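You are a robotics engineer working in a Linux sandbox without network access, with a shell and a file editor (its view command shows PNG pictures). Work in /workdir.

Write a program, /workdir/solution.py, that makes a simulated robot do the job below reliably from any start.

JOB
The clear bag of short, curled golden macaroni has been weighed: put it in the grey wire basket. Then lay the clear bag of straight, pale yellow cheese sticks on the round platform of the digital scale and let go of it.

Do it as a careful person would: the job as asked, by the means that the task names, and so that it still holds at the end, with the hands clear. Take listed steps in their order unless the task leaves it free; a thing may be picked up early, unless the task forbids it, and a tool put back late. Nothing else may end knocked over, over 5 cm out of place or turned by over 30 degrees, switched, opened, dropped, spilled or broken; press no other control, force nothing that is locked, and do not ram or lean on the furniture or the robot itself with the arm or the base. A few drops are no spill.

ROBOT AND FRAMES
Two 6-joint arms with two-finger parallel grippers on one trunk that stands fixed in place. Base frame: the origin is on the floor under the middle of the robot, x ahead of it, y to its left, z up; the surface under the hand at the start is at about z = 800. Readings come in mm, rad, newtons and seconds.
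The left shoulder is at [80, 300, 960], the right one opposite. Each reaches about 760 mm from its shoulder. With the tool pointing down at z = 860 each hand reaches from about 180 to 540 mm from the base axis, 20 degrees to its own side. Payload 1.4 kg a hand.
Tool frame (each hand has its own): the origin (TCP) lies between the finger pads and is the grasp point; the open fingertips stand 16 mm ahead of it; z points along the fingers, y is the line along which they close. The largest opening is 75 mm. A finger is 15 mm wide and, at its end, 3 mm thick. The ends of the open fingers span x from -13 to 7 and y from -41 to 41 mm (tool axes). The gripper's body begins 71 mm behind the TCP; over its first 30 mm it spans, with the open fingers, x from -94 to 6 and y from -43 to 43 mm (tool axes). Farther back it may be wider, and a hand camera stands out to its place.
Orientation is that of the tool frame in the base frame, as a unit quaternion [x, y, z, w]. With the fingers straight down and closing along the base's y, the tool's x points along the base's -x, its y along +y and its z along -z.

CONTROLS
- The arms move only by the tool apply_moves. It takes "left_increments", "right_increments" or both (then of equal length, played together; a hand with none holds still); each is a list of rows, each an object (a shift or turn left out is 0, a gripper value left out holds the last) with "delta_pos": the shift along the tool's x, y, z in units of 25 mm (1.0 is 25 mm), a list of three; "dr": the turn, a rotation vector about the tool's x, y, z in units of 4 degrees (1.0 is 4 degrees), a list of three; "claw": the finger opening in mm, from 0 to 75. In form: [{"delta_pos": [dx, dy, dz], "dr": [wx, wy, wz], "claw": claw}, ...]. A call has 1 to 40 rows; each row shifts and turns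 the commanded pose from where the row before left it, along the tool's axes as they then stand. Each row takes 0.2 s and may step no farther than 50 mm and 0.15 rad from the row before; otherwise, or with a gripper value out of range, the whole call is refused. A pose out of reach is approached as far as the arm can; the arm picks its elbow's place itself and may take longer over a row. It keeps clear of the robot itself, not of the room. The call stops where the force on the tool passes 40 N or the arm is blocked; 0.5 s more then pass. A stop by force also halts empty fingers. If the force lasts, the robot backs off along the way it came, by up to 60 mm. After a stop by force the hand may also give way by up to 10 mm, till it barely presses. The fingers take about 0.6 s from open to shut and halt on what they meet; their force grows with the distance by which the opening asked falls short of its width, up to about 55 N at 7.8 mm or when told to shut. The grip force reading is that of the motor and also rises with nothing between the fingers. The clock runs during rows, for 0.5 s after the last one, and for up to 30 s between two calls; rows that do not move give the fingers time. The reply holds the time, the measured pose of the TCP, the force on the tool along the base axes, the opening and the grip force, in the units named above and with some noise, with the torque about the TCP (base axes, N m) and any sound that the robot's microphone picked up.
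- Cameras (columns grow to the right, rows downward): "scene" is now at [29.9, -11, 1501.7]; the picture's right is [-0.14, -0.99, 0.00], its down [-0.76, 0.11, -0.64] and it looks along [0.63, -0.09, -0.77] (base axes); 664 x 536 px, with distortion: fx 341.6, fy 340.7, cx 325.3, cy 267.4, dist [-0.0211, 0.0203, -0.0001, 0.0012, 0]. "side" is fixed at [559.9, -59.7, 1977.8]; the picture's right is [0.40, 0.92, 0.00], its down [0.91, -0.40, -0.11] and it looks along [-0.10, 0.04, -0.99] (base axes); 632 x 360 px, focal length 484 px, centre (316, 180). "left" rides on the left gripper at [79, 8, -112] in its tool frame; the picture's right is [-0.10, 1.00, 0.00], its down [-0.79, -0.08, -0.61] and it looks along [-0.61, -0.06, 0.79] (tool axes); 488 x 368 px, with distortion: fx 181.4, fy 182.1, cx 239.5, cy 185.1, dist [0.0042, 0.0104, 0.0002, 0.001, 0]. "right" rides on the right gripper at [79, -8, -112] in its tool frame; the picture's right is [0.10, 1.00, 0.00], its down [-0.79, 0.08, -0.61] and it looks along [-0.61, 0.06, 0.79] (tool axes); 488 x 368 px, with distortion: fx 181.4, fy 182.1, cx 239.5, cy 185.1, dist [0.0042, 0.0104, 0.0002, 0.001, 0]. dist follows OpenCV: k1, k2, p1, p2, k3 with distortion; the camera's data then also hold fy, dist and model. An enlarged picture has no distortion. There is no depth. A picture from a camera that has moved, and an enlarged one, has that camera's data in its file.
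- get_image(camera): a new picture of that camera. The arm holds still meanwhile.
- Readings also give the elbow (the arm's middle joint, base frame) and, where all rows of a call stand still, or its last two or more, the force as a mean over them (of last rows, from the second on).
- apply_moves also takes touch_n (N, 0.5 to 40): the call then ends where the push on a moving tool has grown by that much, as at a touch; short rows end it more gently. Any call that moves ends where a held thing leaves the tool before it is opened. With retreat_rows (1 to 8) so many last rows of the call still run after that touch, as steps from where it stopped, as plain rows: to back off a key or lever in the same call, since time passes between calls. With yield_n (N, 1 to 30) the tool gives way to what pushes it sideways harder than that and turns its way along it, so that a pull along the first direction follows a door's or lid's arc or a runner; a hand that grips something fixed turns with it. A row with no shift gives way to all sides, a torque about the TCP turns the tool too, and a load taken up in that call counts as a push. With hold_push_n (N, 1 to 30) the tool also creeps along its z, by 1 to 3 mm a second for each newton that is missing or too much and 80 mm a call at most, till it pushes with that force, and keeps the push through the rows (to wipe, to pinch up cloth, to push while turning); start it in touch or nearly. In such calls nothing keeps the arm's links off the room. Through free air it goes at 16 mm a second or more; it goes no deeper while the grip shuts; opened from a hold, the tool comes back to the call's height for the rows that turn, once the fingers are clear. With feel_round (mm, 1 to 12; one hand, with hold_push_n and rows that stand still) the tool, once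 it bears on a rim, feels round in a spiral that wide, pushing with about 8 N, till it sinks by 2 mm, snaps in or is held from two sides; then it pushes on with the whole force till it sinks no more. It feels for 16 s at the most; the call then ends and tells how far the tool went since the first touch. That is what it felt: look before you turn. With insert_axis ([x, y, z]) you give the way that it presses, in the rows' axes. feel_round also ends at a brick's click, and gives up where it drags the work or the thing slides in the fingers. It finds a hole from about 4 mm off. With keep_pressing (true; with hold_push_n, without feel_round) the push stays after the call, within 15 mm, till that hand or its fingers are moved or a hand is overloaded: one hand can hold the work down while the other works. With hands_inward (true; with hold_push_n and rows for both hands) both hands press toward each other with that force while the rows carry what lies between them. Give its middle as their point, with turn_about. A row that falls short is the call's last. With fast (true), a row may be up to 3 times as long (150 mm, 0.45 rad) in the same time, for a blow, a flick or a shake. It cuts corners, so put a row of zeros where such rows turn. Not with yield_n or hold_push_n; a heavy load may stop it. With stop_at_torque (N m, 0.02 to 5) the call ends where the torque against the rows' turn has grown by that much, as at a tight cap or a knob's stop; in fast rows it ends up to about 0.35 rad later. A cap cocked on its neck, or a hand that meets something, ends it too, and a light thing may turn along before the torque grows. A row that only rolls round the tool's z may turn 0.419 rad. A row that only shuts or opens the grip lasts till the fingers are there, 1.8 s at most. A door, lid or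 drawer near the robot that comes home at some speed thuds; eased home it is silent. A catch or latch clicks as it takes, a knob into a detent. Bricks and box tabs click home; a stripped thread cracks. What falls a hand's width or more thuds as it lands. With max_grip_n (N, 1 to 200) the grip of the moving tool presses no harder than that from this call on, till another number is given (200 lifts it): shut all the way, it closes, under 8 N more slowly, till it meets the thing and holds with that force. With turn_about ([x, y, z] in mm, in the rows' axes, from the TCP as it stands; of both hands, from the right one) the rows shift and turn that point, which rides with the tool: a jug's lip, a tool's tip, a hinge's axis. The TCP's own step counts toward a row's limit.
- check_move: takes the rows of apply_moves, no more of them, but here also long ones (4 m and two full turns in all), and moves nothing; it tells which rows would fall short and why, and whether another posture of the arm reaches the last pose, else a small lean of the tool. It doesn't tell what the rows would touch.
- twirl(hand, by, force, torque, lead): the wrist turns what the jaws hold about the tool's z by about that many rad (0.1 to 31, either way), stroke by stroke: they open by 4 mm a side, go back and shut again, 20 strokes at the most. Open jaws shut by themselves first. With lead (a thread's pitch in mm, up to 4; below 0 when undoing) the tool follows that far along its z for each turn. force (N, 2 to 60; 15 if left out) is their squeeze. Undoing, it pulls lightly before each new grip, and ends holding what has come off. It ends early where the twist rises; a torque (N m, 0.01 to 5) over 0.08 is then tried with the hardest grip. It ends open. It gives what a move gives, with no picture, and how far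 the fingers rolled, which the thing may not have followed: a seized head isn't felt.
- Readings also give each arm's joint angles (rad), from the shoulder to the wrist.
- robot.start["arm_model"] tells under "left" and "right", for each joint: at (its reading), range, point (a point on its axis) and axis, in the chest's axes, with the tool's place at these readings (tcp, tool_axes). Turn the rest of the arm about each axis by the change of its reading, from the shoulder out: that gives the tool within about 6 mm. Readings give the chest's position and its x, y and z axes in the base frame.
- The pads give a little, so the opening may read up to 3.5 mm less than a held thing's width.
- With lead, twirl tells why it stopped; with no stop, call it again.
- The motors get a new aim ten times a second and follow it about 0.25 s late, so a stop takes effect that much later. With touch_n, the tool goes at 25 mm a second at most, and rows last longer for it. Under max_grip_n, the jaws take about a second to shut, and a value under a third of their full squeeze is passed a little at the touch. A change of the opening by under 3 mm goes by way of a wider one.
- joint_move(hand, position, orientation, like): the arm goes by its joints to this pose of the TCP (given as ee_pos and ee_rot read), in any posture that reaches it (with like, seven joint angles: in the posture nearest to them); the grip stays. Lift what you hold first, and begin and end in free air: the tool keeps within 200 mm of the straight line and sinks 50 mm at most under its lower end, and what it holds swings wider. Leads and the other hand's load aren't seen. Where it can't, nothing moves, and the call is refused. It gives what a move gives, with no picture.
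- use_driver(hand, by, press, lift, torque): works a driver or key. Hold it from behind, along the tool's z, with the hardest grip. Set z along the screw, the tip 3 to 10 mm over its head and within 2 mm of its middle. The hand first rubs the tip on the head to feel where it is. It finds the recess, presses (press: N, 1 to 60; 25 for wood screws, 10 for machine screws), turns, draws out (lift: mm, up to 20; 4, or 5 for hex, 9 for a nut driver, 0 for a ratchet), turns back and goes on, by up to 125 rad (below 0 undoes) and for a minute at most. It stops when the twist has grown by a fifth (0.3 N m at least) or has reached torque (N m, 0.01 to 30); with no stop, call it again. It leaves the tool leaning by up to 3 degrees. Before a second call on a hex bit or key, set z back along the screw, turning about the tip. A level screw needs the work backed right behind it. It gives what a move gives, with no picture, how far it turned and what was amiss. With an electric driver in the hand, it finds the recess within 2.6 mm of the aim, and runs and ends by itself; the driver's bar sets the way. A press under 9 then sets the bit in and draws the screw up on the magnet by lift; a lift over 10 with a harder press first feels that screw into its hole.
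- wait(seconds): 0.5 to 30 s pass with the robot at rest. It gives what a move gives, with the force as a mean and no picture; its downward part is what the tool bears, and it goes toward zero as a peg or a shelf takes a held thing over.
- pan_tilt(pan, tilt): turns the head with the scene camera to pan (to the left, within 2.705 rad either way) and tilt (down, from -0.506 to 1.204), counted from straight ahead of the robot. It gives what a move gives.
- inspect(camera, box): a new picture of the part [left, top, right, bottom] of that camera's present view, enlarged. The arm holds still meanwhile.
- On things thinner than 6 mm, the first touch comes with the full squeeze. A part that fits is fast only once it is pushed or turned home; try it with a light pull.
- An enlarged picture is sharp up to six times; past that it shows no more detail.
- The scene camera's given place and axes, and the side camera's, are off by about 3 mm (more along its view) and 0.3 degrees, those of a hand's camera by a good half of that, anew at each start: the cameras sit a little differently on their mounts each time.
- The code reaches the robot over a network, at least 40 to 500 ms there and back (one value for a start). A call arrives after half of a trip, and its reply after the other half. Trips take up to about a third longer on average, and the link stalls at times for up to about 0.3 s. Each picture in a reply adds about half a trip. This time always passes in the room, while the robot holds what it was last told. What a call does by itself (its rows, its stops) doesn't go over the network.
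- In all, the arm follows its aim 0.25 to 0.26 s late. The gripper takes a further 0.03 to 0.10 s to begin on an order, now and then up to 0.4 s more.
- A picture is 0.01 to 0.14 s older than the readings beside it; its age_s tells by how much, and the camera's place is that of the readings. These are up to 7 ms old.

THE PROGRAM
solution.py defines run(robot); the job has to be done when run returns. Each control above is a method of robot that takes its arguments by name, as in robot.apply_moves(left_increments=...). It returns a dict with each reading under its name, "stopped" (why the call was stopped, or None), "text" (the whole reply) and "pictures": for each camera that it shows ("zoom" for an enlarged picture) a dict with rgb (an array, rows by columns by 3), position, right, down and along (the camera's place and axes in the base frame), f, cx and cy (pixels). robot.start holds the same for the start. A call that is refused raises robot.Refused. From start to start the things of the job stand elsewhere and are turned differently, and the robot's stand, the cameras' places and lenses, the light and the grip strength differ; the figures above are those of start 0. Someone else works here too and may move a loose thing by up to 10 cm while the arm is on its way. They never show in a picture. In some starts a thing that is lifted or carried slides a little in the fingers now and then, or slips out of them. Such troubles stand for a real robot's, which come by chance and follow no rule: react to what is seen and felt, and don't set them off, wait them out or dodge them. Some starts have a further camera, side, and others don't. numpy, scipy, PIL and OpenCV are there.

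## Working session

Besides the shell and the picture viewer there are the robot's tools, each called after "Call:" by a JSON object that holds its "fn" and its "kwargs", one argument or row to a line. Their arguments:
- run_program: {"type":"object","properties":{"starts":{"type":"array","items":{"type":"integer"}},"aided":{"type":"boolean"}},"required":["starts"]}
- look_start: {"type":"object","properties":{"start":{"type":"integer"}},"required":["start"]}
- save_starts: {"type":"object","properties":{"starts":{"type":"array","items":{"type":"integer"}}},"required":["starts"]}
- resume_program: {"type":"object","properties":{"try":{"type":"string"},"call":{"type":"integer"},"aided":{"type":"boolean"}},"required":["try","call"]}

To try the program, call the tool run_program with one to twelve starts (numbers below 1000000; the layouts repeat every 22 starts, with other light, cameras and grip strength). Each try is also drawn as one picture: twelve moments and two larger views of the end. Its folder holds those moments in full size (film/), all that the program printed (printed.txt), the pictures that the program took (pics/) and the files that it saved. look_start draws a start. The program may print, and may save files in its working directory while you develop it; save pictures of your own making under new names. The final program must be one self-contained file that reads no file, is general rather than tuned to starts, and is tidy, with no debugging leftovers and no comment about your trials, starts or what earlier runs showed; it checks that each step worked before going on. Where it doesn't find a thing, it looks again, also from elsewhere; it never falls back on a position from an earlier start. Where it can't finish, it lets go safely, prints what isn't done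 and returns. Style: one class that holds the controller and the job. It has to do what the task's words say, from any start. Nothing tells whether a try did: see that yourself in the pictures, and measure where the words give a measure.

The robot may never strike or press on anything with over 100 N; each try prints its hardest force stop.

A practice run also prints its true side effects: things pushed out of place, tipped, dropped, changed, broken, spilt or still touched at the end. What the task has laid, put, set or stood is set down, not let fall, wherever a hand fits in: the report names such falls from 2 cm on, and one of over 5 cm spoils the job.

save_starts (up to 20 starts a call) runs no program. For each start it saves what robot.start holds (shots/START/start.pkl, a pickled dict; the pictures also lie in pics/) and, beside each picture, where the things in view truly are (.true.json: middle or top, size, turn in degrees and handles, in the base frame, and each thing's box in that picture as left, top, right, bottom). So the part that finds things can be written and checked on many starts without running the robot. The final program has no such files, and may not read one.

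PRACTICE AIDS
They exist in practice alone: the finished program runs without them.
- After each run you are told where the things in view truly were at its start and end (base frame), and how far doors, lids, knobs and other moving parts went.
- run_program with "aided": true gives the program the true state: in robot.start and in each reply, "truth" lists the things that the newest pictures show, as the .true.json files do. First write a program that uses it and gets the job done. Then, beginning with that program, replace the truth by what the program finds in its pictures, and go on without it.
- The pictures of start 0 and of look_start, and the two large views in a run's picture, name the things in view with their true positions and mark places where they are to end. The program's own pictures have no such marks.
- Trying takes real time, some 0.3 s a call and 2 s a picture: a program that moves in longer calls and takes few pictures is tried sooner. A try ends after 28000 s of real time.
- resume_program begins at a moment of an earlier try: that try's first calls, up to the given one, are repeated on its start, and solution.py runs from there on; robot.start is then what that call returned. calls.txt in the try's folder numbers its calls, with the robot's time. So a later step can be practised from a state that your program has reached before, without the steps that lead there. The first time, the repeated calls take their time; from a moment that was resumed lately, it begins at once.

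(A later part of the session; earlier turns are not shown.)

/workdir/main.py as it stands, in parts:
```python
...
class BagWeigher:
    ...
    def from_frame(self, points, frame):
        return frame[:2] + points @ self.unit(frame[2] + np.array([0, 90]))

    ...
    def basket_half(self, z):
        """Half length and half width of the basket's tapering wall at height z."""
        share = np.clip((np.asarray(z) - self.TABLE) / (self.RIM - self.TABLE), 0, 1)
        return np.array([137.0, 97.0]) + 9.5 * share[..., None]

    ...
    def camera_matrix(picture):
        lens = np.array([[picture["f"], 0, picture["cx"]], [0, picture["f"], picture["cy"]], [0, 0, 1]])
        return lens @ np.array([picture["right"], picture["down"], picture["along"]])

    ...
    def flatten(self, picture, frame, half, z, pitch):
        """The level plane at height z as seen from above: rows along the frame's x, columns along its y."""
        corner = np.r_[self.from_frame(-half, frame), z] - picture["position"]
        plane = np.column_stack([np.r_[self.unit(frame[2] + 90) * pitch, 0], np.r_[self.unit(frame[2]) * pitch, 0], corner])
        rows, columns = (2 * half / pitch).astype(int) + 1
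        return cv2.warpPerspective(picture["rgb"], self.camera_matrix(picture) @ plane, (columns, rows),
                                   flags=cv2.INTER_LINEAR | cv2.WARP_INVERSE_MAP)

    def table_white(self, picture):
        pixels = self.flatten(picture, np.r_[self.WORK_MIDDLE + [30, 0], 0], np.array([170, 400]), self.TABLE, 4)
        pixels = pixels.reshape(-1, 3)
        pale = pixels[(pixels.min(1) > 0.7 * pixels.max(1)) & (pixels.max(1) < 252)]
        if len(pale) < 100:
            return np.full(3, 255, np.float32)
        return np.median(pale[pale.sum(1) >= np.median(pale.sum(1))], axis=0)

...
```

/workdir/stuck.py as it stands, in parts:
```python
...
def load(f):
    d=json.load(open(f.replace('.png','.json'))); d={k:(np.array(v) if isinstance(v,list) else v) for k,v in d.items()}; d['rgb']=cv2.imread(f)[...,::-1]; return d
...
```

```bash
cd /workdir && sed -n 75,110p runs/019_start40/detail.txt | cut -c1-330; cat runs/019_start40/calls.txt | sed -n 33,44p | cut -c1-250; ls runs/019_start40/pics | head -30
```

```text
35 [74] deliver/travel r p[ 511.7 -236.6 1028.3] e[-0.6 -0.3 -8.7] ori[ 0.5 22.   0. ] F[-10  -1  -7] gap 0.6 gf 51.8   
      T maca [ 518. -242. 1011.]  lowcorner 967 top 1049
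36 get_image holding/hand_view
    > holding True
37 inspect place_has_moved/look
    > best_frame (array([ 479.4, -240.1,    2. ]), 0.41)
    > place_has_moved True
    > plan_descent [ 479.4 -240.1 1037.     0.6   16.     0. ] [ 479.4 -240.1  821.     0.6    0.     0. ] room 30
38 [77] deliver/travel r p[ 482.1 -239.6 1030.6] e[ 2.7  0.5 -6.4] ori[ 0.6 16.   0. ] F[2 1 1] gap 0.1 gf 40.2   
      T maca [ 484. -245.  935.]  lowcorner 916 top 961
39 get_image holding/hand_view
      T maca [ 503. -232.  818.]  lowcorner 809 top 845
    > holding False
40 [78] park/travel r p[ 482.1 -239.2 1030.5] e[182.1 180.8  -6.5] ori[-20.  10.   0.] F[ 0 -1  1] gap 0.1 gf 39.9 stopped in row 1 (right hand): the held thing left the tool; the commanded pose is now the measured one  
41 [81] park/travel r p[ 303.1 -421.6 1036.5] e[ 3.1 -1.6 -0.5] ori[-20.  10.   0.] F[ 3 -2  2] gap 0.1 gf 40.6   
42 inspect survey/look
    > best_frame (array([544.,   4.,   0.]), 0.88)
    > best_frame (array([ 512.3, -237.4,    2. ]), 0.37)
    > find_bags [{'middle': array([ 494.1, -228.3]), 'area': np.int64(7572), 'support': 805.0, 'hue': 44.9, 'flap': array([-1. , -0.2])}, {'middle': array([569.5, 171.1]), 'area': np.int64(6796), 'support': 800.0, 'hue': 49.5, 'flap': array([ 0.8, -0.5])}]
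    > in_place True
    # COND chee 35.0 11.0
43 inspect survey/look
    > best_frame (array([544.,   4.,   0.]), 0.88)
    > best_frame (array([ 512.3, -237.4,    2. ]), 0.38)
    > find_bags [{'middle': array([ 494.1, -228.2]), 'area': np.int64(7592), 'support': 805.0, 'hue': 45.0, 'flap': array([-1. , -0.2])}, {'middle': array([569.2, 171. ]), 'area': np.int64(6808), 'support': 800.0, 'hue': 49.4, 'flap': array([ 0.8, -0.5])}]
    > in_place False
    > plan_descent [538.4   7.4 926.  -31.4  28.    0. ] [538.4   7.4 852.  -31.4  26.    0. ] room 51
    > plan_descent [538.1   0.3 926.   32.1  30.    0. ] [538.1   0.3 852.   32.1  26.    0. ] room 41
    > plan_descent [565.4 172.  930.  -14.2  20.    0. ] [565.4 172.  816.  -14.2  14.    0. ] room 56
44 [86] pick_up/set_grip l p[ 300.5  419.5 1036.1] e[ 0.5 -0.5 -0.9] ori[20. 10.  0.] F[ 0 -1  0] gap 74.7 gf 0.0   
45 [90] pick_up/travel l p[567.3 174.6 931. ] e[1.9 2.6 1. ] ori[-14.2  20.    0. ] F[ 5 -1  1] gap 74.7 gf 0.1   
46 inspect unchanged/look
    > best_frame (array([ 479.4, -238.5,    2. ]), 0.4)
    > find_bags [{'middle': array([ 494.1, -228.2]), 'area': np.int64(7584), 'support': 805.0, 'hue': 44.9, 'flap': array([-1. , -0.2])}, {'middle': array([569.2, 171. ]), 'area': np.int64(6820), 'support': 800.0, 'hue': 49.4, 'flap': array([ 0.8, -0.5])}]
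    > unchanged False
    > pick_up False
33 65.3 s apply_moves
34 69.6 s apply_moves
35 74.5 s apply_moves
36 74.7 s get_image
37 75.0 s inspect
38 77.2 s apply_moves
39 77.4 s get_image
40 78.4 s apply_moves
41 81.1 s apply_moves
42 81.3 s inspect
43 83.1 s inspect
44 86.1 s apply_moves
000_left.json
000_left.png
000_right.json
000_right.png
000_scene.json
000_scene.png
000_side.json
000_side.png
002_scene.json
002_scene.png
009_zoom.json
009_zoom.png
013_zoom.json
013_zoom.png
016_zoom.json
016_zoom.png
020_zoom.json
020_zoom.png
023_zoom.json
023_zoom.png
047_right.json
047_right.png
048_zoom.json
048_zoom.png
050_right.json
050_right.png
054_zoom.json
054_zoom.png
055_zoom.json
055_zoom.png
```

View /workdir/runs/019_start40/film.png

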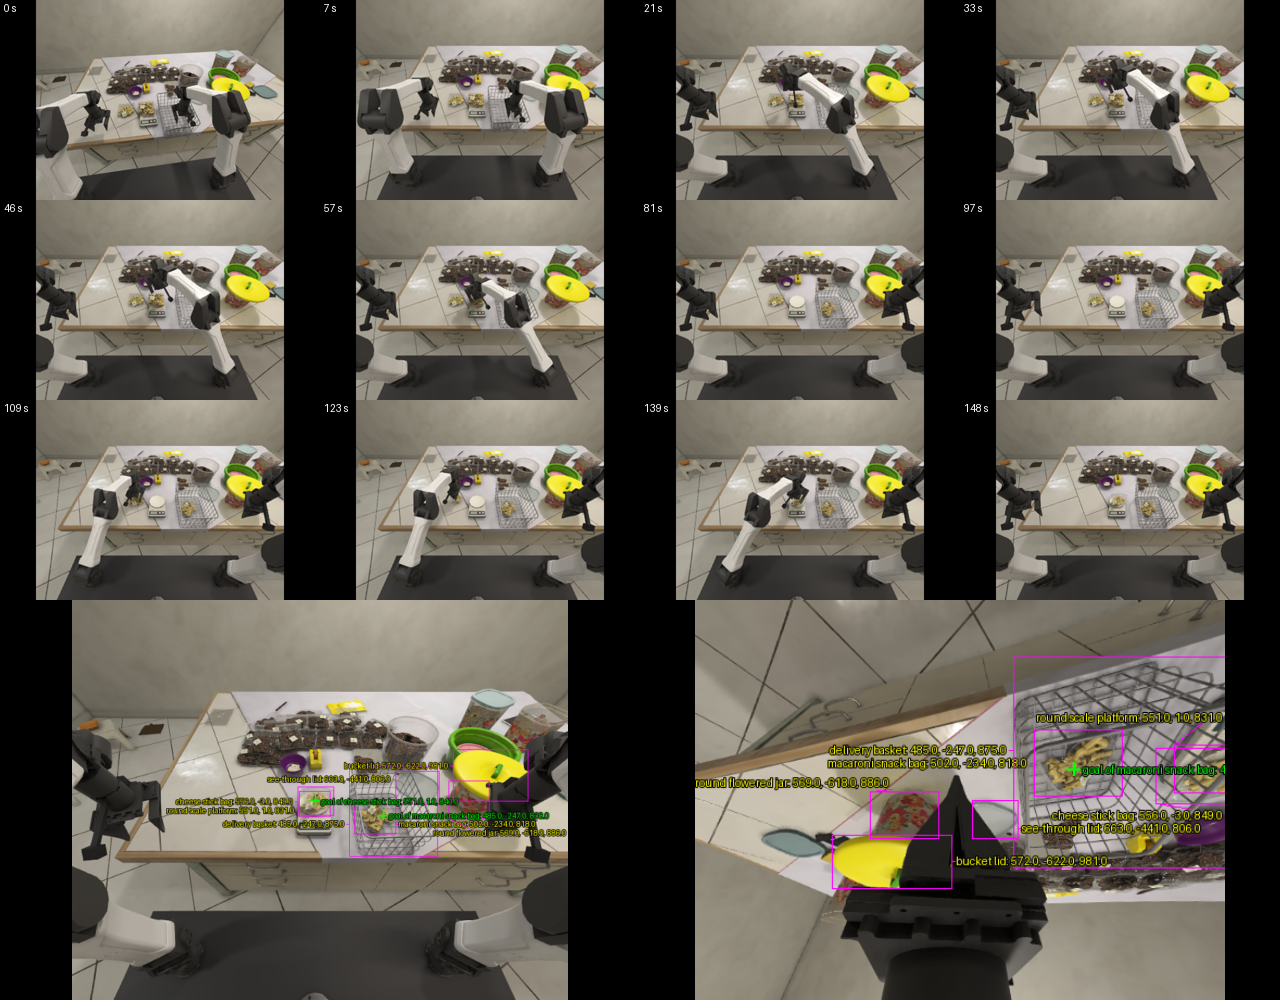

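```bash
cd /workdir && python - <<'EOF'
from PIL import Image
d='runs/019_start40/pics/'
a=Image.open(d+'047_right.png');b=Image.open(d+'050_right.png');c=Image.open(d+'016_zoom.png')
print(a.size,c.size)
W=Image.new('RGB',(976,368+c.size[1]));W.paste(a,(0,0));W.paste(b,(488,0));W.paste(c,(0,368));W.save('v.png')
EOF
cat lib.py | head -60; cat e5.py | head -60
```

```text
(488, 368) (664, 536)
import numpy as np, cv2
from scipy.spatial.transform import Rotation as Rot, Slerp
np.set_printoptions(precision=1,suppress=True,linewidth=160)
def ori(az,tilt,roll=0):
    R0=np.diag([-1.,1,-1])
    return Rot.from_euler('z',az,degrees=True).as_matrix()@Rot.from_euler('y',-tilt,degrees=True).as_matrix()@R0@Rot.from_euler('z',roll,degrees=True).as_matrix()
class C:
    def __init__(s,robot):
        s.robot=robot; s.r=robot.start; s.cams=dict(robot.start.get('pictures',{}))
        s.truth={}; s.take(robot.start)
        s.cmd={h:s.pose(h) for h in ('left','right')}
    def take(s,r):
        if 'left_ee_pos' in r: s.r=r
        for t in r.get('truth',[]): s.truth[t['name']]=t
        for k,v in r.get('pictures',{}).items(): s.cams[k]=v
        return r
    def pose(s,h): return np.array(s.r[h+'_ee_pos'],float),Rot.from_quat(s.r[h+'_ee_rot']).as_matrix()
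    def rep(s,h,tag=''):
        p,R=s.pose(h); pc,Rc=s.cmd[h]
        ex=[l for l in s.r['text'].split('\n') if not l.split(':')[0] in ('time_s','chest position','chest axes','head pan, tilt') and not l.startswith(('left_','right_','left joints','right joints'))]
        print(f"[{s.r['time_s']:.1f}] {tag} {h} p{p} err{p-pc} rot{np.degrees(Rot.from_matrix(R@Rc.T).as_rotvec())} F{np.array(s.r[h+'_ft_force'])} gap {s.r[h+'_finger_gap']} gf {s.r[h+'_finger_force']}",[e[:90] for e in ex])
    def rows(s,h,p,R,step=30,rstep=.12,claw=None):
        p0,R0=s.cmd[h]; rv=Rot.from_matrix(R0.T@R).as_rotvec()
        n=max(1,int(np.ceil(max(np.linalg.norm(p-p0)/step,np.linalg.norm(rv)/rstep))))
        out=[]
        for i in range(n):
            Ri=R0@Rot.from_rotvec(rv*i/n).as_matrix()
            row={'delta_pos':(Ri.T@(p-p0)/n/25).tolist(),'dr':(np.degrees(rv/n)/4).tolist()}
            if claw is not None: row['claw']=claw
            out.append(row)
        s.cmd[h]=(np.array(p,float),R)
        return out
    def go(s,h,p,R=None,step=30,claw=None,tag='',**kw):
        R=s.cmd[h][1] if R is None else R
        rows=s.rows(h,np.array(p,float),R,step,claw=claw)
        for i in range(0,len(rows),40):
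            r=s.take(s.robot.apply_moves(**{h+'_increments':rows[i:i+40]},**kw))
            if r['stopped']: break
        s.rep(h,tag)
        if r['stopped']: s.cmd[h]=s.pose(h)
        return r
    def claw(s,h,w,n=3,**kw):
        r=s.take(s.robot.apply_moves(**{h+'_increments':[{'claw':w}]*n},**kw)); s.rep(h,'claw')
        if r['stopped']: s.cmd[h]=s.pose(h)
        return r
    def px(s,p,c):
        c=s.cams[c] if isinstance(c,str) else c
        d=np.array(p)-c['position']; z=d@c['along']
        return np.array([c['cx']+c['f']*(d@c['right'])/z, c['cy']+c['f']*(d@c['down'])/z])
    def zoom(s,cam,p,mm=130):
        c=s.cams[cam]; u,v=s.px(p,c); w=mm*c['f']/((np.array(p)-c['position'])@c['along']); H,W=c['rgb'].shape[:2]; h=w*H/W
        return s.take(s.robot.inspect(camera=cam,box=[int(max(0,u-w)),int(max(0,v-h)),int(min(W,u+w)),int(min(H,v+h))]))['pictures']['zoom']
    def pic(s,cam): return s.take(s.robot.get_image(camera=cam))['pictures'][cam]
    def tr(s,*names):
        for k,t in s.truth.items():
            if any(k.startswith(n) for n in names): print('    ',{a:b for a,b in t.items() if a!='box'})
def run(robot):
    c=C(robot); h='right'
    def m(tag):
        c.pic('scene'); t=c.truth[[k for k in c.truth if k.startswith('maca')][0]]; print('   BAG',tag,t['centre'],[k[2] for k in t['corners']],t['top_z'])
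    def hz(w): robot.inspect(camera=h,box=[240-int(w*1.3),200-w,240+int(w*1.3),200+w])
    p,R=c.pose(h); c.cmd[h]=(p-[14.8,6.7,42.4],ori(26,37.8))
    c.claw(h,18,2,max_grip_n=30); hz(70)
    c.go(h,[583,55.8,900],ori(26,42),step=8); m('up'); p,R=c.pose(h); hz(70)
    c.go(h,[583,85,930],ori(26,50),step=36);c.go(h,[583,55.8,900],ori(26,42),step=36); m('swing')
    c.go(h,[583,55.8,874],ori(26,42),step=8); m('down')
    c.claw(h,75,2); m('open')
    c.go(h,[583,55.8,920],ori(26,44),step=10); m('up'); p,R=c.pose(h); hz(110); c.zoom('scene',[600,50,850],100)
GN=5
```

View /workdir/v.png

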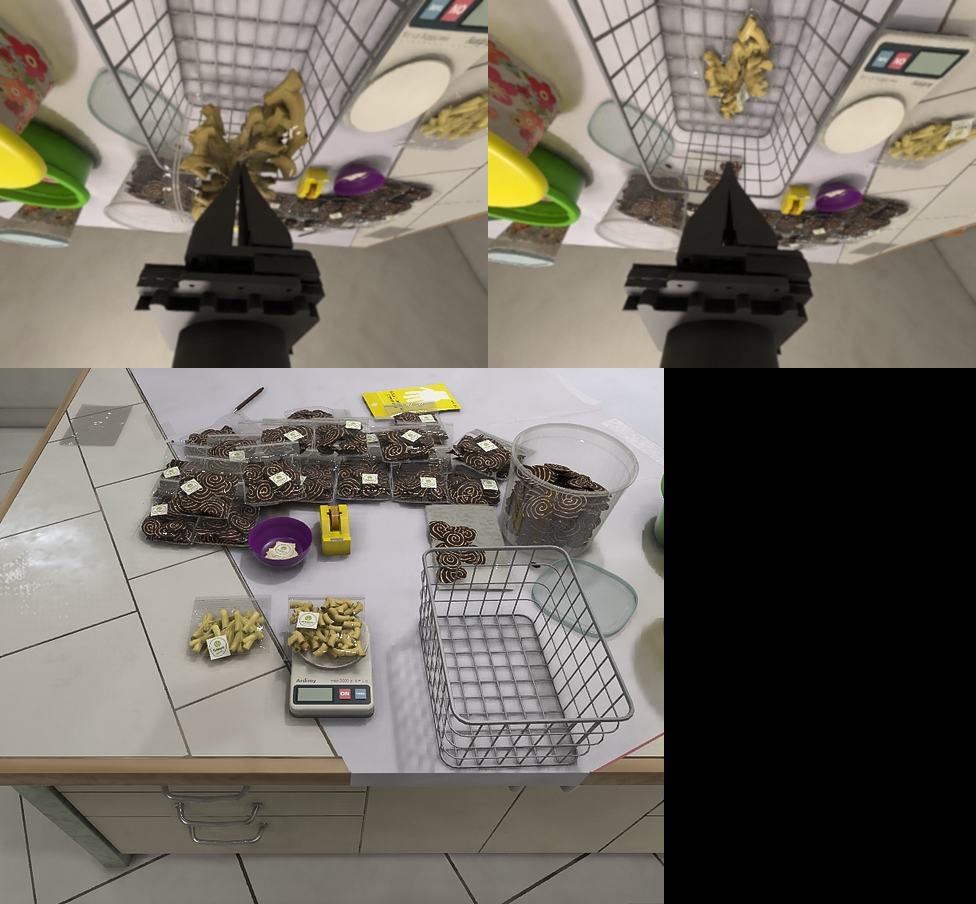

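```bash
cd /workdir && nproc && cat > bset.py <<'EOF'
import pickle,glob,numpy as np,cv2
import main
out=[]
for f in sorted(glob.glob('runs/*/log.pkl')):
    try: L=pickle.load(open(f,'rb'))
    except Exception as e: continue
    white=None;T=None;seen=set()
    j=main.BagWeigher.__new__(main.BagWeigher)
    for e in L:
        if not isinstance(e,dict) or 'cam' not in e: break
        for t in e['truth'] or []:
            if t['name'].startswith('deli'): T=np.r_[t['centre'][:2],t['yaw']]
        if e['cam']!='zoom' or T is None: continue
        p=dict(e['pic'])
        if np.linalg.norm(np.array(p['position'])-[30,0,1500])>80: continue
        rgb=cv2.GaussianBlur(p['rgb'].astype(np.float32),(0,0),0.6)
        if white is None: white=j.table_white(dict(p,rgb=rgb))
        tag=e['tag'].split('/')[0]
        key=(tag,tuple(T.round(-1)),int(p['f']//40))
        if key in seen: continue
        seen.add(key)
        out.append(dict(run=f.split('/')[1],n=e['n'],tag=tag,pic=p,white=white,T=T.copy()))
print(len(out)); 
from collections import Counter; print(Counter(o['tag'] for o in out))
pickle.dump(out,open('bset.pkl','wb'))
EOF
python bset.py
```

```text
2Traceback (most recent call last):
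  File "/workdir/bset.py", line 22, in <module>
    out.append(dict(run=f.split('/')[1],n=e['n'],tag=tag,pic=p,white=white,T=T.copy()))
                                          ~^^^^^
KeyError: 'n'
```

```bash
cd /workdir && sed -i "s/n=e\['n'\]/n=e.get('n')/; s/tag=e\['tag'\]/tag=e.get('tag','?')/" bset.py && python bset.py && ls -la bset.pkl
```

```text
224
Counter({'place_has_moved': 71, 'survey': 55, 'still_there': 28, 'unchanged': 24, 'survey2': 6, 'end': 6, 'pinched': 5, 'lift': 5, 'start': 3, 'hover maca': 3, 'over basket': 3, 'into': 3, 'released': 3, 'hover chee': 3, 'over scale': 3, 'onto': 3})
-rw-r--r-- 1 agent agent 239279437 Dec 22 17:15 bset.pkl
```

```bash
cd /workdir && cat > btest.py <<'EOF'
import pickle,numpy as np,cv2,main,sys
np.set_printoptions(precision=2,suppress=True,linewidth=200)
S=[o for o in pickle.load(open('bset.pkl','rb')) if o['tag'] in('survey','unchanged','place_has_moved','still_there')]
j=main.BagWeigher.__new__(main.BagWeigher)
def parts(picture,frame,span,pitch,tol,contrast,off=6):
    self=j
    margin, levels = 160 // pitch, np.linspace(self.TABLE + 3, self.RIM, 5)
    rows, columns = (2 * span / pitch).astype(int) + 1
    P=np.zeros((5,2,2,rows,columns),np.float32)
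    grey = dict(picture, rgb=picture["rgb"][..., 2])
    for k,z in enumerate(levels):
        plane = np.log(self.flatten(grey, frame, span + margin * pitch, z, pitch) + 0.1)
        half = np.round(self.basket_half(z) / pitch).astype(int)
        for axis in (0, 1):
            beside = np.minimum(np.roll(plane, off // pitch, axis), np.roll(plane, -off // pitch, axis))
            length = 2 * (half[1 - axis] - 20 // pitch) + 1
            d=np.clip((beside - plane) / contrast, 0, 1)
            if tol: d=cv2.dilate(d,np.ones((tol,1) if axis==0 else (1,tol),np.uint8))
            lines = cv2.blur(d, (length, 1) if axis == 0 else (1, length))
            for si,side in enumerate((-1, 1)):
                row, column = margin + side * half[axis] * np.eye(2, dtype=int)[axis]
                P[k,axis,si]= lines[row:row + rows, column:column + columns]
    return P
def prep(o):
    p=dict(o['pic']); p['rgb']=cv2.GaussianBlur(p['rgb'].astype(np.float32),(0,0),0.6)/o['white']; return p
if __name__=='__main__':
    acc=[]
    for o in S:
        if o['tag']!='survey': continue
        p=prep(o); T=o['T'].copy()
        P=parts(p,T,np.array([16,16]),1,0,0.12); s=P.mean((0,1,2)); pk=np.unravel_index(s.argmax(),s.shape)
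        # per-line best offset relative to the joint peak
        offs=np.zeros((5,2,2));best=np.zeros((5,2,2))
        for k in range(5):
            for a in range(2):
                for si in range(2):
                    prof=P[k,a,si][:,pk[1]] if a==0 else P[k,a,si][pk[0],:]
                    c=pk[a]; lo=max(0,c-6); w=prof[lo:c+7]; offs[k,a,si]=w.argmax()+lo-c; best[k,a,si]=w.max()
        if abs((T[2]+90)%360-90)>90: offs=-offs[:,:,::-1]; best=best[:,:,::-1]; at=P[:,:,::-1,pk[0],pk[1]]
        else: at=P[...,pk[0],pk[1]]
        acc.append((offs,best,at,np.array(pk)-16,s.max()))
    print('median offset (ring; near,far,right,left)\n',np.median([a[0] for a in acc],0).reshape(5,4))
    print('sd\n',np.std([a[0] for a in acc],0).reshape(5,4))
    print('best\n',np.mean([a[1] for a in acc],0).reshape(5,4))
    print('at\n',np.mean([a[2] for a in acc],0).reshape(5,4))
    print(np.sort([a[4] for a in acc]))
EOF
python btest.py
```

```text
median offset (ring; near,far,right,left)
 [[ 1. -1.  1. -2.]
 [ 5.  0.  0.  0.]
 [ 0.  2. -2.  4.]
 [ 0.  4. -4. -4.]
 [-1. -1.  0.  2.]]
sd
 [[1.43 1.   1.15 1.71]
 [2.57 1.47 0.98 2.48]
 [2.29 1.73 0.81 2.95]
 [2.83 1.39 0.73 2.75]
 [0.81 1.5  1.02 1.18]]
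best
 [[0.87 0.93 0.88 0.75]
 [0.71 0.83 0.58 0.71]
 [0.58 0.58 0.6  0.63]
 [0.63 0.43 0.62 0.7 ]
 [0.94 0.61 0.86 0.75]]
at
 [[0.76 0.88 0.61 0.39]
 [0.19 0.68 0.57 0.49]
 [0.41 0.35 0.36 0.36]
 [0.48 0.22 0.21 0.41]
 [0.85 0.53 0.82 0.41]]
[0.22 0.41 0.42 0.42 0.45 0.45 0.46 0.46 0.46 0.46 0.47 0.47 0.47 0.47 0.48 0.48 0.49 0.49 0.49 0.49 0.49 0.49 0.49 0.49 0.49 0.5  0.5  0.5  0.5  0.5  0.51 0.52 0.52 0.52 0.52 0.52 0.52 0.53 0.53
 0.53 0.54 0.54 0.54 0.55 0.55 0.55 0.56 0.56 0.56 0.56 0.56 0.56 0.57 0.57 0.57]
```

```bash
cd /workdir && cat > bfit.py <<'EOF'
from btest import *
def ring(p,frame,z,half,off=5):
    grey=dict(p,rgb=p['rgb'][...,2]); plane=np.log(j.flatten(grey,frame,np.array([175,135]),z,1)+0.1); out=[]
    for axis in (0,1):
        beside=np.minimum(np.roll(plane,off,axis),np.roll(plane,-off,axis)); d=np.clip((beside-plane)/0.2,0,1)
        c=[175,135]; L=int(half[1-axis])-22
        prof=d[:,c[1]-L:c[1]+L].mean(1) if axis==0 else d[c[0]-L:c[0]+L].mean(0)
        for side in(-1,1): out.append(np.interp(c[axis]+side*half[axis],np.arange(len(prof)),prof))
    return out
zs=np.arange(796,960,2.0); A=[];B=[]
for o in S:
    if o['tag']!='survey': continue
    p=prep(o); T=o['T'].copy(); T[2]=(T[2]+90)%180-90
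    best=None
    for dt in(-1,-.5,0,.5,1):
        F=T+[0,0,dt]; P=parts(p,F,np.array([16,16]),1,0,0.2); s=P[[0,4]].mean((0,1,2))
        if best is None or s.max()>best[0]: best=(s.max(),np.r_[j.from_frame(np.array(np.unravel_index(s.argmax(),s.shape))-16,F),F[2]])
    if best[0]<0.45: continue
    F=best[1]; A.append([ring(p,F,z,j.basket_half(z)) for z in zs])
A=np.array(A); print(len(A))
for z,a in zip(zs,A.mean(0)): print(z,a,'#'*int(a.mean()*60))
EOF
python bfit.py
```

```text
54
796.0 [0.01 0.   0.53 0.06] ########
798.0 [0.06 0.03 0.74 0.07] #############
800.0 [0.25 0.39 0.82 0.1 ] #######################
802.0 [0.58 0.84 0.75 0.13] ##################################
804.0 [0.76 0.65 0.43 0.16] ##############################
806.0 [0.78 0.13 0.15 0.2 ] ##################
808.0 [0.67 0.01 0.06 0.23] ##############
810.0 [0.44 0.01 0.03 0.26] ##########
812.0 [0.17 0.03 0.02 0.29] #######
814.0 [0.08 0.04 0.06 0.32] #######
816.0 [0.06 0.03 0.12 0.34] ########
818.0 [0.07 0.04 0.16 0.36] #########
820.0 [0.09 0.04 0.18 0.37] ##########
822.0 [0.11 0.04 0.19 0.38] ##########
824.0 [0.12 0.04 0.19 0.38] ##########
826.0 [0.12 0.04 0.19 0.38] ##########
828.0 [0.12 0.03 0.18 0.37] ##########
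830.0 [0.12 0.03 0.15 0.37] #########
832.0 [0.11 0.02 0.12 0.36] #########
834.0 [0.09 0.03 0.14 0.34] #########
836.0 [0.08 0.22 0.2  0.32] ############
838.0 [0.09 0.51 0.33 0.31] ##################
840.0 [0.1  0.53 0.5  0.29] #####################
842.0 [0.14 0.28 0.53 0.27] ##################
844.0 [0.2  0.07 0.36 0.26] #############
846.0 [0.3  0.03 0.22 0.24] ###########
848.0 [0.39 0.04 0.16 0.22] ############
850.0 [0.4  0.04 0.13 0.21] ###########
852.0 [0.38 0.04 0.14 0.19] ###########
854.0 [0.33 0.05 0.17 0.18] ##########
856.0 [0.24 0.06 0.2  0.17] ##########
858.0 [0.17 0.07 0.21 0.16] #########
860.0 [0.15 0.09 0.2  0.15] ########
862.0 [0.14 0.09 0.2  0.14] ########
864.0 [0.13 0.09 0.2  0.14] ########
866.0 [0.11 0.09 0.18 0.14] #######
868.0 [0.12 0.11 0.15 0.14] #######
870.0 [0.13 0.12 0.12 0.14] #######
872.0 [0.18 0.11 0.12 0.14] ########
874.0 [0.27 0.12 0.18 0.14] ##########
876.0 [0.34 0.32 0.28 0.15] ################
878.0 [0.28 0.46 0.49 0.15] ####################
880.0 [0.16 0.18 0.54 0.16] ###############
882.0 [0.11 0.11 0.39 0.17] ###########
884.0 [0.11 0.16 0.23 0.18] ##########
886.0 [0.14 0.14 0.16 0.18] #########
888.0 [0.18 0.12 0.12 0.19] #########
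890.0 [0.23 0.11 0.14 0.19] ##########
892.0 [0.24 0.11 0.17 0.2 ] ###########
894.0 [0.21 0.14 0.19 0.21] ###########
896.0 [0.16 0.15 0.19 0.21] ##########
898.0 [0.14 0.14 0.19 0.22] ##########
900.0 [0.14 0.14 0.19 0.22] ##########
902.0 [0.17 0.15 0.19 0.22] ##########
904.0 [0.23 0.16 0.19 0.22] ############
906.0 [0.27 0.14 0.17 0.22] ############
908.0 [0.26 0.13 0.12 0.22] ##########
910.0 [0.31 0.16 0.1  0.22] ###########
912.0 [0.32 0.2  0.15 0.22] #############
914.0 [0.27 0.27 0.26 0.23] ###############
916.0 [0.19 0.26 0.46 0.24] #################
918.0 [0.15 0.1  0.55 0.25] ###############
920.0 [0.17 0.14 0.39 0.27] ##############
922.0 [0.17 0.2  0.22 0.29] #############
924.0 [0.17 0.16 0.15 0.31] ###########
926.0 [0.17 0.12 0.12 0.34] ###########
928.0 [0.22 0.13 0.15 0.37] ############
930.0 [0.25 0.15 0.18 0.39] ##############
932.0 [0.24 0.13 0.19 0.42] ##############
934.0 [0.17 0.11 0.19 0.44] #############
936.0 [0.09 0.13 0.16 0.46] ############
938.0 [0.04 0.15 0.09 0.48] ###########
940.0 [0.07 0.12 0.04 0.5 ] ##########
942.0 [0.2  0.12 0.08 0.5 ] #############
944.0 [0.53 0.21 0.24 0.5 ] ######################
946.0 [0.79 0.4  0.62 0.48] ##################################
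948.0 [0.84 0.4  0.8  0.46] #####################################
950.0 [0.58 0.12 0.69 0.43] ###########################
952.0 [0.23 0.01 0.39 0.39] ###############
954.0 [0.05 0.06 0.1  0.35] ########
956.0 [0.03 0.17 0.02 0.3 ] #######
958.0 [0.06 0.2  0.01 0.27] ########
```

```bash
cd /workdir && sed -i 's/^def parts(picture,frame,span,pitch,tol,contrast,off=6):/def parts(picture,frame,span,pitch,tol,contrast,off=6,lv=(3,39,75,111,147)):/; s/np.linspace(self.TABLE + 3, self.RIM, 5)/self.TABLE+np.array(lv)/' btest.py && cat > bmargin.py <<'EOF'
from btest import *
from collections import defaultdict
R=defaultdict(list)
W={'even':[1,1,1,1,1],'ends2':[2,1,1,1,2],'rim3':[2,1,1,1,3],'ends':[1,0,0,0,1]}
for o in S:
    p=prep(o); T=o['T'].copy(); T[2]=(T[2]+90)%180-90
    for name,(pitch,tol,con,lv) in {'old':(3,0,.12,(3,39,75,111,147)),'new':(3,0,.12,(3,40,78,116,147)),'new.2':(3,0,.2,(3,40,78,116,147)),'p2':(2,0,.15,(3,40,78,116,147)),'p2t':(2,2,.2,(3,40,78,116,147))}.items():
        span=np.array([114,114]); g=np.moveaxis(np.mgrid[-114:115:pitch,-114:115:pitch],0,-1)
        Ps=[parts(p,np.r_[T[:2],t],span,pitch,tol,con,6,lv).mean((1,2)) for t in 3*np.round(T[2]/3)+np.array([-3,0,3])]
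        d=np.linalg.norm(g,axis=-1)
        for wn,w in W.items():
            s=np.max([np.tensordot(w,P,1)/sum(w) for P in Ps],0)
            R[name,wn,o['tag']=='survey'].append((s[d<17].max(),s[d>24].max()))
for k,v in sorted(R.items(),key=lambda kv:kv[0][2]):
    v=np.array(v); r=v[:,0]/v[:,1]; print(k,'ratio low',np.sort(r)[:8],'med %.2f'%np.median(r),'true low',np.sort(v[:,0])[:3],'med %.2f'%np.median(v[:,0]),'wrong',(r<1).sum())
EOF
time python bmargin.py
```

```text
('old', 'even', False) ratio low [0.   0.   0.   0.16 0.71 0.73 0.74 0.83] med nan true low [0. 0. 0.] med 0.33 wrong 29
('old', 'ends2', False) ratio low [0.   0.   0.   0.19 0.82 0.84 0.89 0.89] med nan true low [0. 0. 0.] med 0.38 wrong 18
('old', 'rim3', False) ratio low [0.   0.   0.   0.17 0.85 0.87 0.88 0.9 ] med nan true low [0. 0. 0.] med 0.38 wrong 15
('old', 'ends', False) ratio low [0.   0.   0.   0.2  0.84 0.91 0.92 0.92] med nan true low [0. 0. 0.] med 0.48 wrong 21
('new', 'even', False) ratio low [0.   0.   0.   0.17 0.71 0.72 0.77 0.79] med nan true low [0. 0. 0.] med 0.34 wrong 36
('new', 'ends2', False) ratio low [0.   0.   0.   0.19 0.86 0.87 0.89 0.89] med nan true low [0. 0. 0.] med 0.38 wrong 19
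('new', 'rim3', False) ratio low [0.   0.   0.   0.17 0.84 0.87 0.89 0.93] med nan true low [0. 0. 0.] med 0.39 wrong 15
('new', 'ends', False) ratio low [0.   0.   0.   0.2  0.84 0.91 0.92 0.92] med nan true low [0. 0. 0.] med 0.48 wrong 21
('new.2', 'even', False) ratio low [0.   0.   0.   0.14 0.82 0.82 0.89 0.9 ] med nan true low [0. 0. 0.] med 0.31 wrong 30
('new.2', 'ends2', False) ratio low [0.   0.   0.   0.16 0.9  0.94 0.95 0.96] med nan true low [0. 0. 0.] med 0.35 wrong 14
('new.2', 'rim3', False) ratio low [0.   0.   0.   0.13 0.91 0.94 0.96 0.96] med nan true low [0. 0. 0.] med 0.35 wrong 11
('new.2', 'ends', False) ratio low [0.   0.   0.   0.14 0.82 0.86 0.92 0.92] med nan true low [0. 0. 0.] med 0.43 wrong 19
('p2', 'even', False) ratio low [0.   0.   0.   0.22 0.72 0.75 0.83 0.86] med nan true low [0. 0. 0.] med 0.33 wrong 36
('p2', 'ends2', False) ratio low [0.   0.   0.   0.27 0.79 0.8  0.83 0.85] med nan true low [0. 0. 0.] med 0.35 wrong 30
('p2', 'rim3', False) ratio low [0.   0.   0.   0.21 0.76 0.8  0.83 0.87] med nan true low [0. 0. 0.] med 0.36 wrong 22
('p2', 'ends', False) ratio low [0.   0.   0.   0.31 0.66 0.76 0.79 0.86] med nan true low [0. 0. 0.] med 0.42 wrong 35
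('p2t', 'even', False) ratio low [0.   0.   0.   0.19 0.86 0.87 0.93 0.95] med nan true low [0. 0. 0.] med 0.44 wrong 15
('p2t', 'ends2', False) ratio low [0.   0.   0.   0.22 0.87 0.94 0.96 0.96] med nan true low [0. 0. 0.] med 0.47 wrong 10
('p2t', 'rim3', False) ratio low [0.   0.   0.   0.18 0.86 0.92 0.98 0.98] med nan true low [0. 0. 0.] med 0.46 wrong 8
('p2t', 'ends', False) ratio low [0.   0.   0.   0.25 0.84 0.92 0.92 0.93] med nan true low [0. 0. 0.] med 0.53 wrong 16
('old', 'even', True) ratio low [1.   1.03 1.04 1.05 1.05 1.06 1.07 1.08] med 1.18 true low [0.2  0.37 0.38] med 0.46 wrong 0
('old', 'ends2', True) ratio low [1.01 1.04 1.1  1.11 1.12 1.13 1.15 1.16] med 1.29 true low [0.22 0.39 0.4 ] med 0.53 wrong 0
('old', 'rim3', True) ratio low [1.03 1.06 1.1  1.11 1.13 1.18 1.18 1.18] med 1.31 true low [0.23 0.4  0.4 ] med 0.55 wrong 0
('old', 'ends', True) ratio low [1.   1.05 1.05 1.08 1.08 1.09 1.15 1.15] med 1.33 true low [0.3  0.43 0.46] med 0.69 wrong 1
('new', 'even', True) ratio low [1.   1.04 1.05 1.05 1.08 1.09 1.1  1.1 ] med 1.16 true low [0.19 0.4  0.4 ] med 0.50 wrong 1
('new', 'ends2', True) ratio low [0.97 1.06 1.07 1.1  1.11 1.11 1.15 1.16] med 1.25 true low [0.22 0.4  0.42] med 0.55 wrong 1
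('new', 'rim3', True) ratio low [1.01 1.06 1.09 1.1  1.12 1.16 1.17 1.17] med 1.29 true low [0.22 0.4  0.42] med 0.56 wrong 0
('new', 'ends', True) ratio low [1.   1.05 1.05 1.08 1.08 1.09 1.15 1.15] med 1.33 true low [0.3  0.43 0.46] med 0.69 wrong 1
('new.2', 'even', True) ratio low [1.   1.02 1.06 1.07 1.08 1.08 1.08 1.09] med 1.16 true low [0.17 0.35 0.35] med 0.44 wrong 0
('new.2', 'ends2', True) ratio low [0.98 1.09 1.09 1.1  1.11 1.12 1.14 1.14] med 1.27 true low [0.2  0.37 0.37] med 0.49 wrong 1
('new.2', 'rim3', True) ratio low [1.   1.09 1.11 1.11 1.13 1.15 1.15 1.17] med 1.32 true low [0.2  0.36 0.38] med 0.51 wrong 0
('new.2', 'ends', True) ratio low [1.   1.05 1.07 1.08 1.1  1.11 1.11 1.12] med 1.35 true low [0.28 0.39 0.43] med 0.63 wrong 0
('p2', 'even', True) ratio low [1.06 1.06 1.09 1.09 1.1  1.1  1.12 1.12] med 1.22 true low [0.21 0.39 0.4 ] med 0.47 wrong 0
('p2', 'ends2', True) ratio low [1.08 1.09 1.1  1.13 1.14 1.14 1.15 1.15] med 1.29 true low [0.22 0.42 0.42] med 0.49 wrong 0
('p2', 'rim3', True) ratio low [1.1  1.1  1.13 1.16 1.18 1.18 1.2  1.21] med 1.32 true low [0.2  0.43 0.45] med 0.51 wrong 0
('p2', 'ends', True) ratio low [1.04 1.12 1.13 1.13 1.14 1.14 1.14 1.19] med 1.26 true low [0.24 0.44 0.45] med 0.59 wrong 0
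('p2t', 'even', True) ratio low [1.08 1.09 1.1  1.1  1.1  1.11 1.11 1.11] med 1.20 true low [0.24 0.48 0.48] med 0.57 wrong 0
('p2t', 'ends2', True) ratio low [1.07 1.14 1.14 1.14 1.17 1.17 1.17 1.17] med 1.28 true low [0.25 0.51 0.51] med 0.60 wrong 0
('p2t', 'rim3', True) ratio low [1.1  1.17 1.17 1.19 1.2  1.2  1.2  1.21] med 1.33 true low [0.24 0.53 0.54] med 0.62 wrong 0
('p2t', 'ends', True) ratio low [1.04 1.18 1.2  1.22 1.23 1.24 1.25 1.25] med 1.33 true low [0.28 0.54 0.57] med 0.71 wrong 0/workdir/bmargin.py:15: RuntimeWarning: invalid value encountered in divide
  v=np.array(v); r=v[:,0]/v[:,1]; print(k,'ratio low',np.sort(r)[:8],'med %.2f'%np.median(r),'true low',np.sort(v[:,0])[:3],'med %.2f'%np.median(v[:,0]),'wrong',(r<1).sum())

real	0m14.722s
user	0m14.275s
sys	0m0.373s
```

```bash
cd /workdir && cat > bmargin.py <<'EOF'
from btest import *
from collections import defaultdict
R=defaultdict(list)
def ringmap(picture,frame,span,pitch,z,off,con,tol,box):
    self=j; margin=160//pitch; rows, columns = (2 * span / pitch).astype(int) + 1
    plane = np.log(self.flatten(dict(picture, rgb=picture["rgb"][..., 2]), frame, span + margin * pitch, z, pitch) + 0.1)
    half = np.round(self.basket_half(z) / pitch).astype(int); tot=0
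    for axis in (0,1):
        k=lambda n:(n,1) if axis==0 else (1,n)
        pl=cv2.blur(plane,k(box)[::-1]) if box>1 else plane
        beside = np.minimum(np.roll(plane, off // pitch, axis), np.roll(plane, -off // pitch, axis))
        d=np.clip((beside-pl)/con,0,1)
        length = 2 * (half[1 - axis] - 20 // pitch) + 1
        lines = cv2.blur(d, (length, 1) if axis == 0 else (1, length))
        if tol>1: lines=cv2.dilate(lines,np.ones(k(tol),np.uint8))
        for side in(-1,1):
            row, column = margin + side * half[axis] * np.eye(2, dtype=int)[axis]
            tot=tot+lines[row:row + rows, column:column + columns]
    return tot/4
def visible(o):
    p=o['pic']; u,v,d=j.camera_matrix(p)@(np.r_[o['T'][:2],870]-p['position']); return 150<u/d<520
for o in S:
    if not visible(o): continue
    p=prep(o); T=o['T'].copy(); T[2]=(T[2]+90)%180-90
    pitch=2; span=np.array([114,114]); d=np.linalg.norm(np.moveaxis(np.mgrid[-114:115:pitch,-114:115:pitch],0,-1),axis=-1)
    turns=2*np.round(T[2]/2)+np.array([-2,0,2])
    for con,rcon,box,tol in((.2,.2,1,3),(.2,.4,1,3),(.3,.5,1,3),(.2,.3,3,3),(.4,.4,1,3),(.2,.4,1,1),(.4,.6,1,3)):
        M=np.array([[ringmap(p,np.r_[T[:2],t],span,pitch,800+z,6,rcon if z>140 else con,tol,box if z>140 else 1) for z in(3,40,78,116,147)] for t in turns])
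        for wn,w in {'2 1 3':[2,1,1,1,3],'2 1 5':[2,1,1,1,5],'3 1 8':[3,1,1,1,8],'rim':[0,0,0,0,1]}.items():
            s=(np.tensordot(M,w,(1,0))/sum(w)).max(0)
            R[(con,rcon,box,tol),wn,o['tag']=='survey'].append((s[d<17].max(),s[d>24].max()))
for k,v in sorted(R.items(),key=lambda kv:kv[0][2]):
    v=np.array(v); r=v[:,0]/v[:,1]; print(k,len(r),'low',np.sort(r)[:6],'med %.2f'%np.median(r),'true',np.sort(v[:,0])[:3],'med %.2f'%np.median(v[:,0]),'wrong',(r<1).sum())
EOF
time python bmargin.py
```

```text
((0.2, 0.2, 1, 3), '2 1 3', False) 70 low [1.05 1.05 1.07 1.07 1.12 1.13] med 1.24 true [0.23 0.24 0.25] med 0.55 wrong 0
((0.2, 0.2, 1, 3), '2 1 5', False) 70 low [0.99 1.08 1.09 1.09 1.1  1.13] med 1.25 true [0.24 0.25 0.25] med 0.56 wrong 1
((0.2, 0.2, 1, 3), '3 1 8', False) 70 low [0.96 1.08 1.09 1.1  1.1  1.14] med 1.27 true [0.25 0.26 0.26] med 0.58 wrong 1
((0.2, 0.2, 1, 3), 'rim', False) 70 low [0.86 0.94 0.95 0.97 0.98 1.  ] med 1.19 true [0.25 0.25 0.26] med 0.58 wrong 7
((0.2, 0.4, 1, 3), '2 1 3', False) 70 low [1.02 1.07 1.09 1.09 1.11 1.14] med 1.24 true [0.2  0.21 0.22] med 0.52 wrong 0
((0.2, 0.4, 1, 3), '2 1 5', False) 70 low [1.06 1.08 1.1  1.1  1.13 1.14] med 1.26 true [0.21 0.22 0.22] med 0.51 wrong 0
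((0.2, 0.4, 1, 3), '3 1 8', False) 70 low [1.05 1.09 1.1  1.11 1.13 1.14] med 1.29 true [0.21 0.23 0.23] med 0.52 wrong 0
((0.2, 0.4, 1, 3), 'rim', False) 70 low [0.88 0.96 0.97 0.99 1.01 1.03] med 1.23 true [0.19 0.19 0.21] med 0.50 wrong 4
((0.3, 0.5, 1, 3), '2 1 3', False) 70 low [1.02 1.08 1.09 1.09 1.13 1.13] med 1.25 true [0.17 0.18 0.18] med 0.46 wrong 0
((0.3, 0.5, 1, 3), '2 1 5', False) 70 low [1.06 1.07 1.11 1.11 1.13 1.16] med 1.28 true [0.17 0.19 0.19] med 0.46 wrong 0
((0.3, 0.5, 1, 3), '3 1 8', False) 70 low [1.07 1.09 1.1  1.12 1.13 1.15] med 1.32 true [0.18 0.2  0.2 ] med 0.47 wrong 0
((0.3, 0.5, 1, 3), 'rim', False) 70 low [0.89 0.97 0.98 1.02 1.02 1.04] med 1.27 true [0.16 0.17 0.18] med 0.46 wrong 3
((0.2, 0.3, 3, 3), '2 1 3', False) 70 low [1.02 1.05 1.05 1.06 1.07 1.07] med 1.21 true [0.18 0.19 0.2 ] med 0.50 wrong 0
((0.2, 0.3, 3, 3), '2 1 5', False) 70 low [1.04 1.04 1.05 1.05 1.07 1.07] med 1.24 true [0.18 0.19 0.2 ] med 0.48 wrong 0
((0.2, 0.3, 3, 3), '3 1 8', False) 70 low [1.03 1.04 1.06 1.06 1.06 1.08] med 1.26 true [0.18 0.2  0.2 ] med 0.48 wrong 0
((0.2, 0.3, 3, 3), 'rim', False) 70 low [0.8  0.85 0.86 0.87 0.87 0.92] med 1.20 true [0.17 0.17 0.17] med 0.45 wrong 8
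((0.4, 0.4, 1, 3), '2 1 3', False) 70 low [1.04 1.07 1.08 1.08 1.11 1.12] med 1.27 true [0.16 0.17 0.17] med 0.44 wrong 0
((0.4, 0.4, 1, 3), '2 1 5', False) 70 low [1.04 1.08 1.09 1.1  1.13 1.14] med 1.28 true [0.17 0.18 0.19] med 0.45 wrong 0
((0.4, 0.4, 1, 3), '3 1 8', False) 70 low [1.02 1.09 1.1  1.1  1.13 1.14] med 1.31 true [0.18 0.2  0.2 ] med 0.46 wrong 0
((0.4, 0.4, 1, 3), 'rim', False) 70 low [0.88 0.96 0.97 0.99 1.01 1.03] med 1.23 true [0.19 0.19 0.21] med 0.50 wrong 4
((0.2, 0.4, 1, 1), '2 1 3', False) 70 low [0.95 0.95 0.97 0.97 0.99 1.  ] med 1.20 true [0.13 0.15 0.15] med 0.37 wrong 6
((0.2, 0.4, 1, 1), '2 1 5', False) 70 low [0.97 0.98 1.   1.03 1.07 1.07] med 1.23 true [0.13 0.15 0.16] med 0.38 wrong 3
((0.2, 0.4, 1, 1), '3 1 8', False) 70 low [0.95 0.98 1.   1.06 1.07 1.09] med 1.26 true [0.13 0.16 0.17] med 0.39 wrong 3
((0.2, 0.4, 1, 1), 'rim', False) 70 low [0.92 0.94 0.94 1.   1.01 1.01] med 1.23 true [0.16 0.18 0.18] med 0.45 wrong 4
((0.4, 0.6, 1, 3), '2 1 3', False) 70 low [1.03 1.08 1.08 1.1  1.12 1.14] med 1.27 true [0.14 0.15 0.15] med 0.41 wrong 0
((0.4, 0.6, 1, 3), '2 1 5', False) 70 low [1.06 1.08 1.12 1.12 1.12 1.15] med 1.30 true [0.14 0.15 0.16] med 0.41 wrong 0
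((0.4, 0.6, 1, 3), '3 1 8', False) 70 low [1.06 1.1  1.12 1.12 1.13 1.15] med 1.34 true [0.15 0.16 0.17] med 0.42 wrong 0
((0.4, 0.6, 1, 3), 'rim', False) 70 low [0.9  0.96 0.99 1.01 1.04 1.05] med 1.29 true [0.14 0.16 0.16] med 0.42 wrong 3
((0.2, 0.2, 1, 3), '2 1 3', True) 50 low [1.16 1.21 1.21 1.24 1.25 1.25] med 1.34 true [0.56 0.56 0.56] med 0.64 wrong 0
((0.2, 0.2, 1, 3), '2 1 5', True) 50 low [1.21 1.24 1.24 1.25 1.25 1.27] med 1.36 true [0.57 0.58 0.58] med 0.66 wrong 0
((0.2, 0.2, 1, 3), '3 1 8', True) 50 low [1.23 1.26 1.26 1.26 1.27 1.27] med 1.37 true [0.58 0.6  0.6 ] med 0.68 wrong 0
((0.2, 0.2, 1, 3), 'rim', True) 50 low [1.17 1.19 1.19 1.19 1.2  1.22] med 1.30 true [0.61 0.65 0.66] med 0.73 wrong 0
((0.2, 0.4, 1, 3), '2 1 3', True) 50 low [1.17 1.24 1.24 1.24 1.25 1.25] med 1.34 true [0.51 0.52 0.52] med 0.60 wrong 0
((0.2, 0.4, 1, 3), '2 1 5', True) 50 low [1.23 1.28 1.28 1.28 1.28 1.29] med 1.40 true [0.51 0.52 0.52] med 0.60 wrong 0
((0.2, 0.4, 1, 3), '3 1 8', True) 50 low [1.25 1.3  1.31 1.32 1.32 1.32] med 1.42 true [0.51 0.53 0.54] med 0.61 wrong 0
((0.2, 0.4, 1, 3), 'rim', True) 50 low [1.25 1.27 1.28 1.3  1.3  1.3 ] med 1.41 true [0.49 0.54 0.54] med 0.62 wrong 0
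((0.3, 0.5, 1, 3), '2 1 3', True) 50 low [1.19 1.24 1.25 1.25 1.25 1.26] med 1.37 true [0.44 0.44 0.45] med 0.53 wrong 0
((0.3, 0.5, 1, 3), '2 1 5', True) 50 low [1.26 1.29 1.29 1.29 1.3  1.31] med 1.42 true [0.44 0.45 0.45] med 0.53 wrong 0
((0.3, 0.5, 1, 3), '3 1 8', True) 50 low [1.28 1.31 1.33 1.33 1.34 1.36] med 1.46 true [0.44 0.46 0.47] med 0.55 wrong 0
((0.3, 0.5, 1, 3), 'rim', True) 50 low [1.26 1.27 1.32 1.32 1.32 1.33] med 1.42 true [0.43 0.48 0.48] med 0.57 wrong 0
((0.2, 0.3, 3, 3), '2 1 3', True) 50 low [1.13 1.19 1.2  1.2  1.2  1.21] med 1.31 true [0.49 0.49 0.5 ] med 0.56 wrong 0
((0.2, 0.3, 3, 3), '2 1 5', True) 50 low [1.18 1.22 1.22 1.24 1.24 1.24] med 1.37 true [0.48 0.49 0.49] med 0.55 wrong 0
((0.2, 0.3, 3, 3), '3 1 8', True) 50 low [1.19 1.26 1.26 1.27 1.27 1.27] med 1.40 true [0.49 0.49 0.5 ] med 0.56 wrong 0
((0.2, 0.3, 3, 3), 'rim', True) 50 low [1.17 1.22 1.22 1.22 1.26 1.27] med 1.33 true [0.47 0.47 0.47] med 0.53 wrong 0
((0.4, 0.4, 1, 3), '2 1 3', True) 50 low [1.2  1.24 1.25 1.26 1.27 1.28] med 1.39 true [0.41 0.42 0.43] med 0.50 wrong 0
((0.4, 0.4, 1, 3), '2 1 5', True) 50 low [1.26 1.29 1.3  1.3  1.3  1.33] med 1.44 true [0.43 0.44 0.45] med 0.53 wrong 0
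((0.4, 0.4, 1, 3), '3 1 8', True) 50 low [1.28 1.33 1.34 1.34 1.34 1.36] med 1.45 true [0.45 0.46 0.47] med 0.56 wrong 0
((0.4, 0.4, 1, 3), 'rim', True) 50 low [1.25 1.27 1.28 1.3  1.3  1.3 ] med 1.41 true [0.49 0.54 0.54] med 0.62 wrong 0
((0.2, 0.4, 1, 1), '2 1 3', True) 50 low [1.07 1.07 1.1  1.17 1.19 1.21] med 1.31 true [0.37 0.37 0.37] med 0.45 wrong 0
((0.2, 0.4, 1, 1), '2 1 5', True) 50 low [1.14 1.14 1.15 1.22 1.23 1.26] med 1.37 true [0.38 0.39 0.39] med 0.46 wrong 0
((0.2, 0.4, 1, 1), '3 1 8', True) 50 low [1.15 1.18 1.18 1.21 1.26 1.29] med 1.38 true [0.39 0.4  0.4 ] med 0.48 wrong 0
((0.2, 0.4, 1, 1), 'rim', True) 50 low [1.16 1.2  1.21 1.22 1.23 1.24] med 1.41 true [0.43 0.46 0.46] med 0.53 wrong 0
((0.4, 0.6, 1, 3), '2 1 3', True) 50 low [1.21 1.23 1.24 1.27 1.27 1.27] med 1.38 true [0.36 0.38 0.38] med 0.46 wrong 0
((0.4, 0.6, 1, 3), '2 1 5', True) 50 low [1.29 1.3  1.3  1.31 1.31 1.32] med 1.43 true [0.37 0.38 0.38] med 0.47 wrong 0
((0.4, 0.6, 1, 3), '3 1 8', True) 50 low [1.32 1.33 1.35 1.36 1.36 1.37] med 1.47 true [0.38 0.39 0.4 ] med 0.49 wrong 0
((0.4, 0.6, 1, 3), 'rim', True) 50 low [1.27 1.27 1.31 1.33 1.34 1.34] med 1.45 true [0.37 0.41 0.42] med 0.51 wrong 0
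real	0m19.023s
user	0m18.600s
sys	0m0.286s
```

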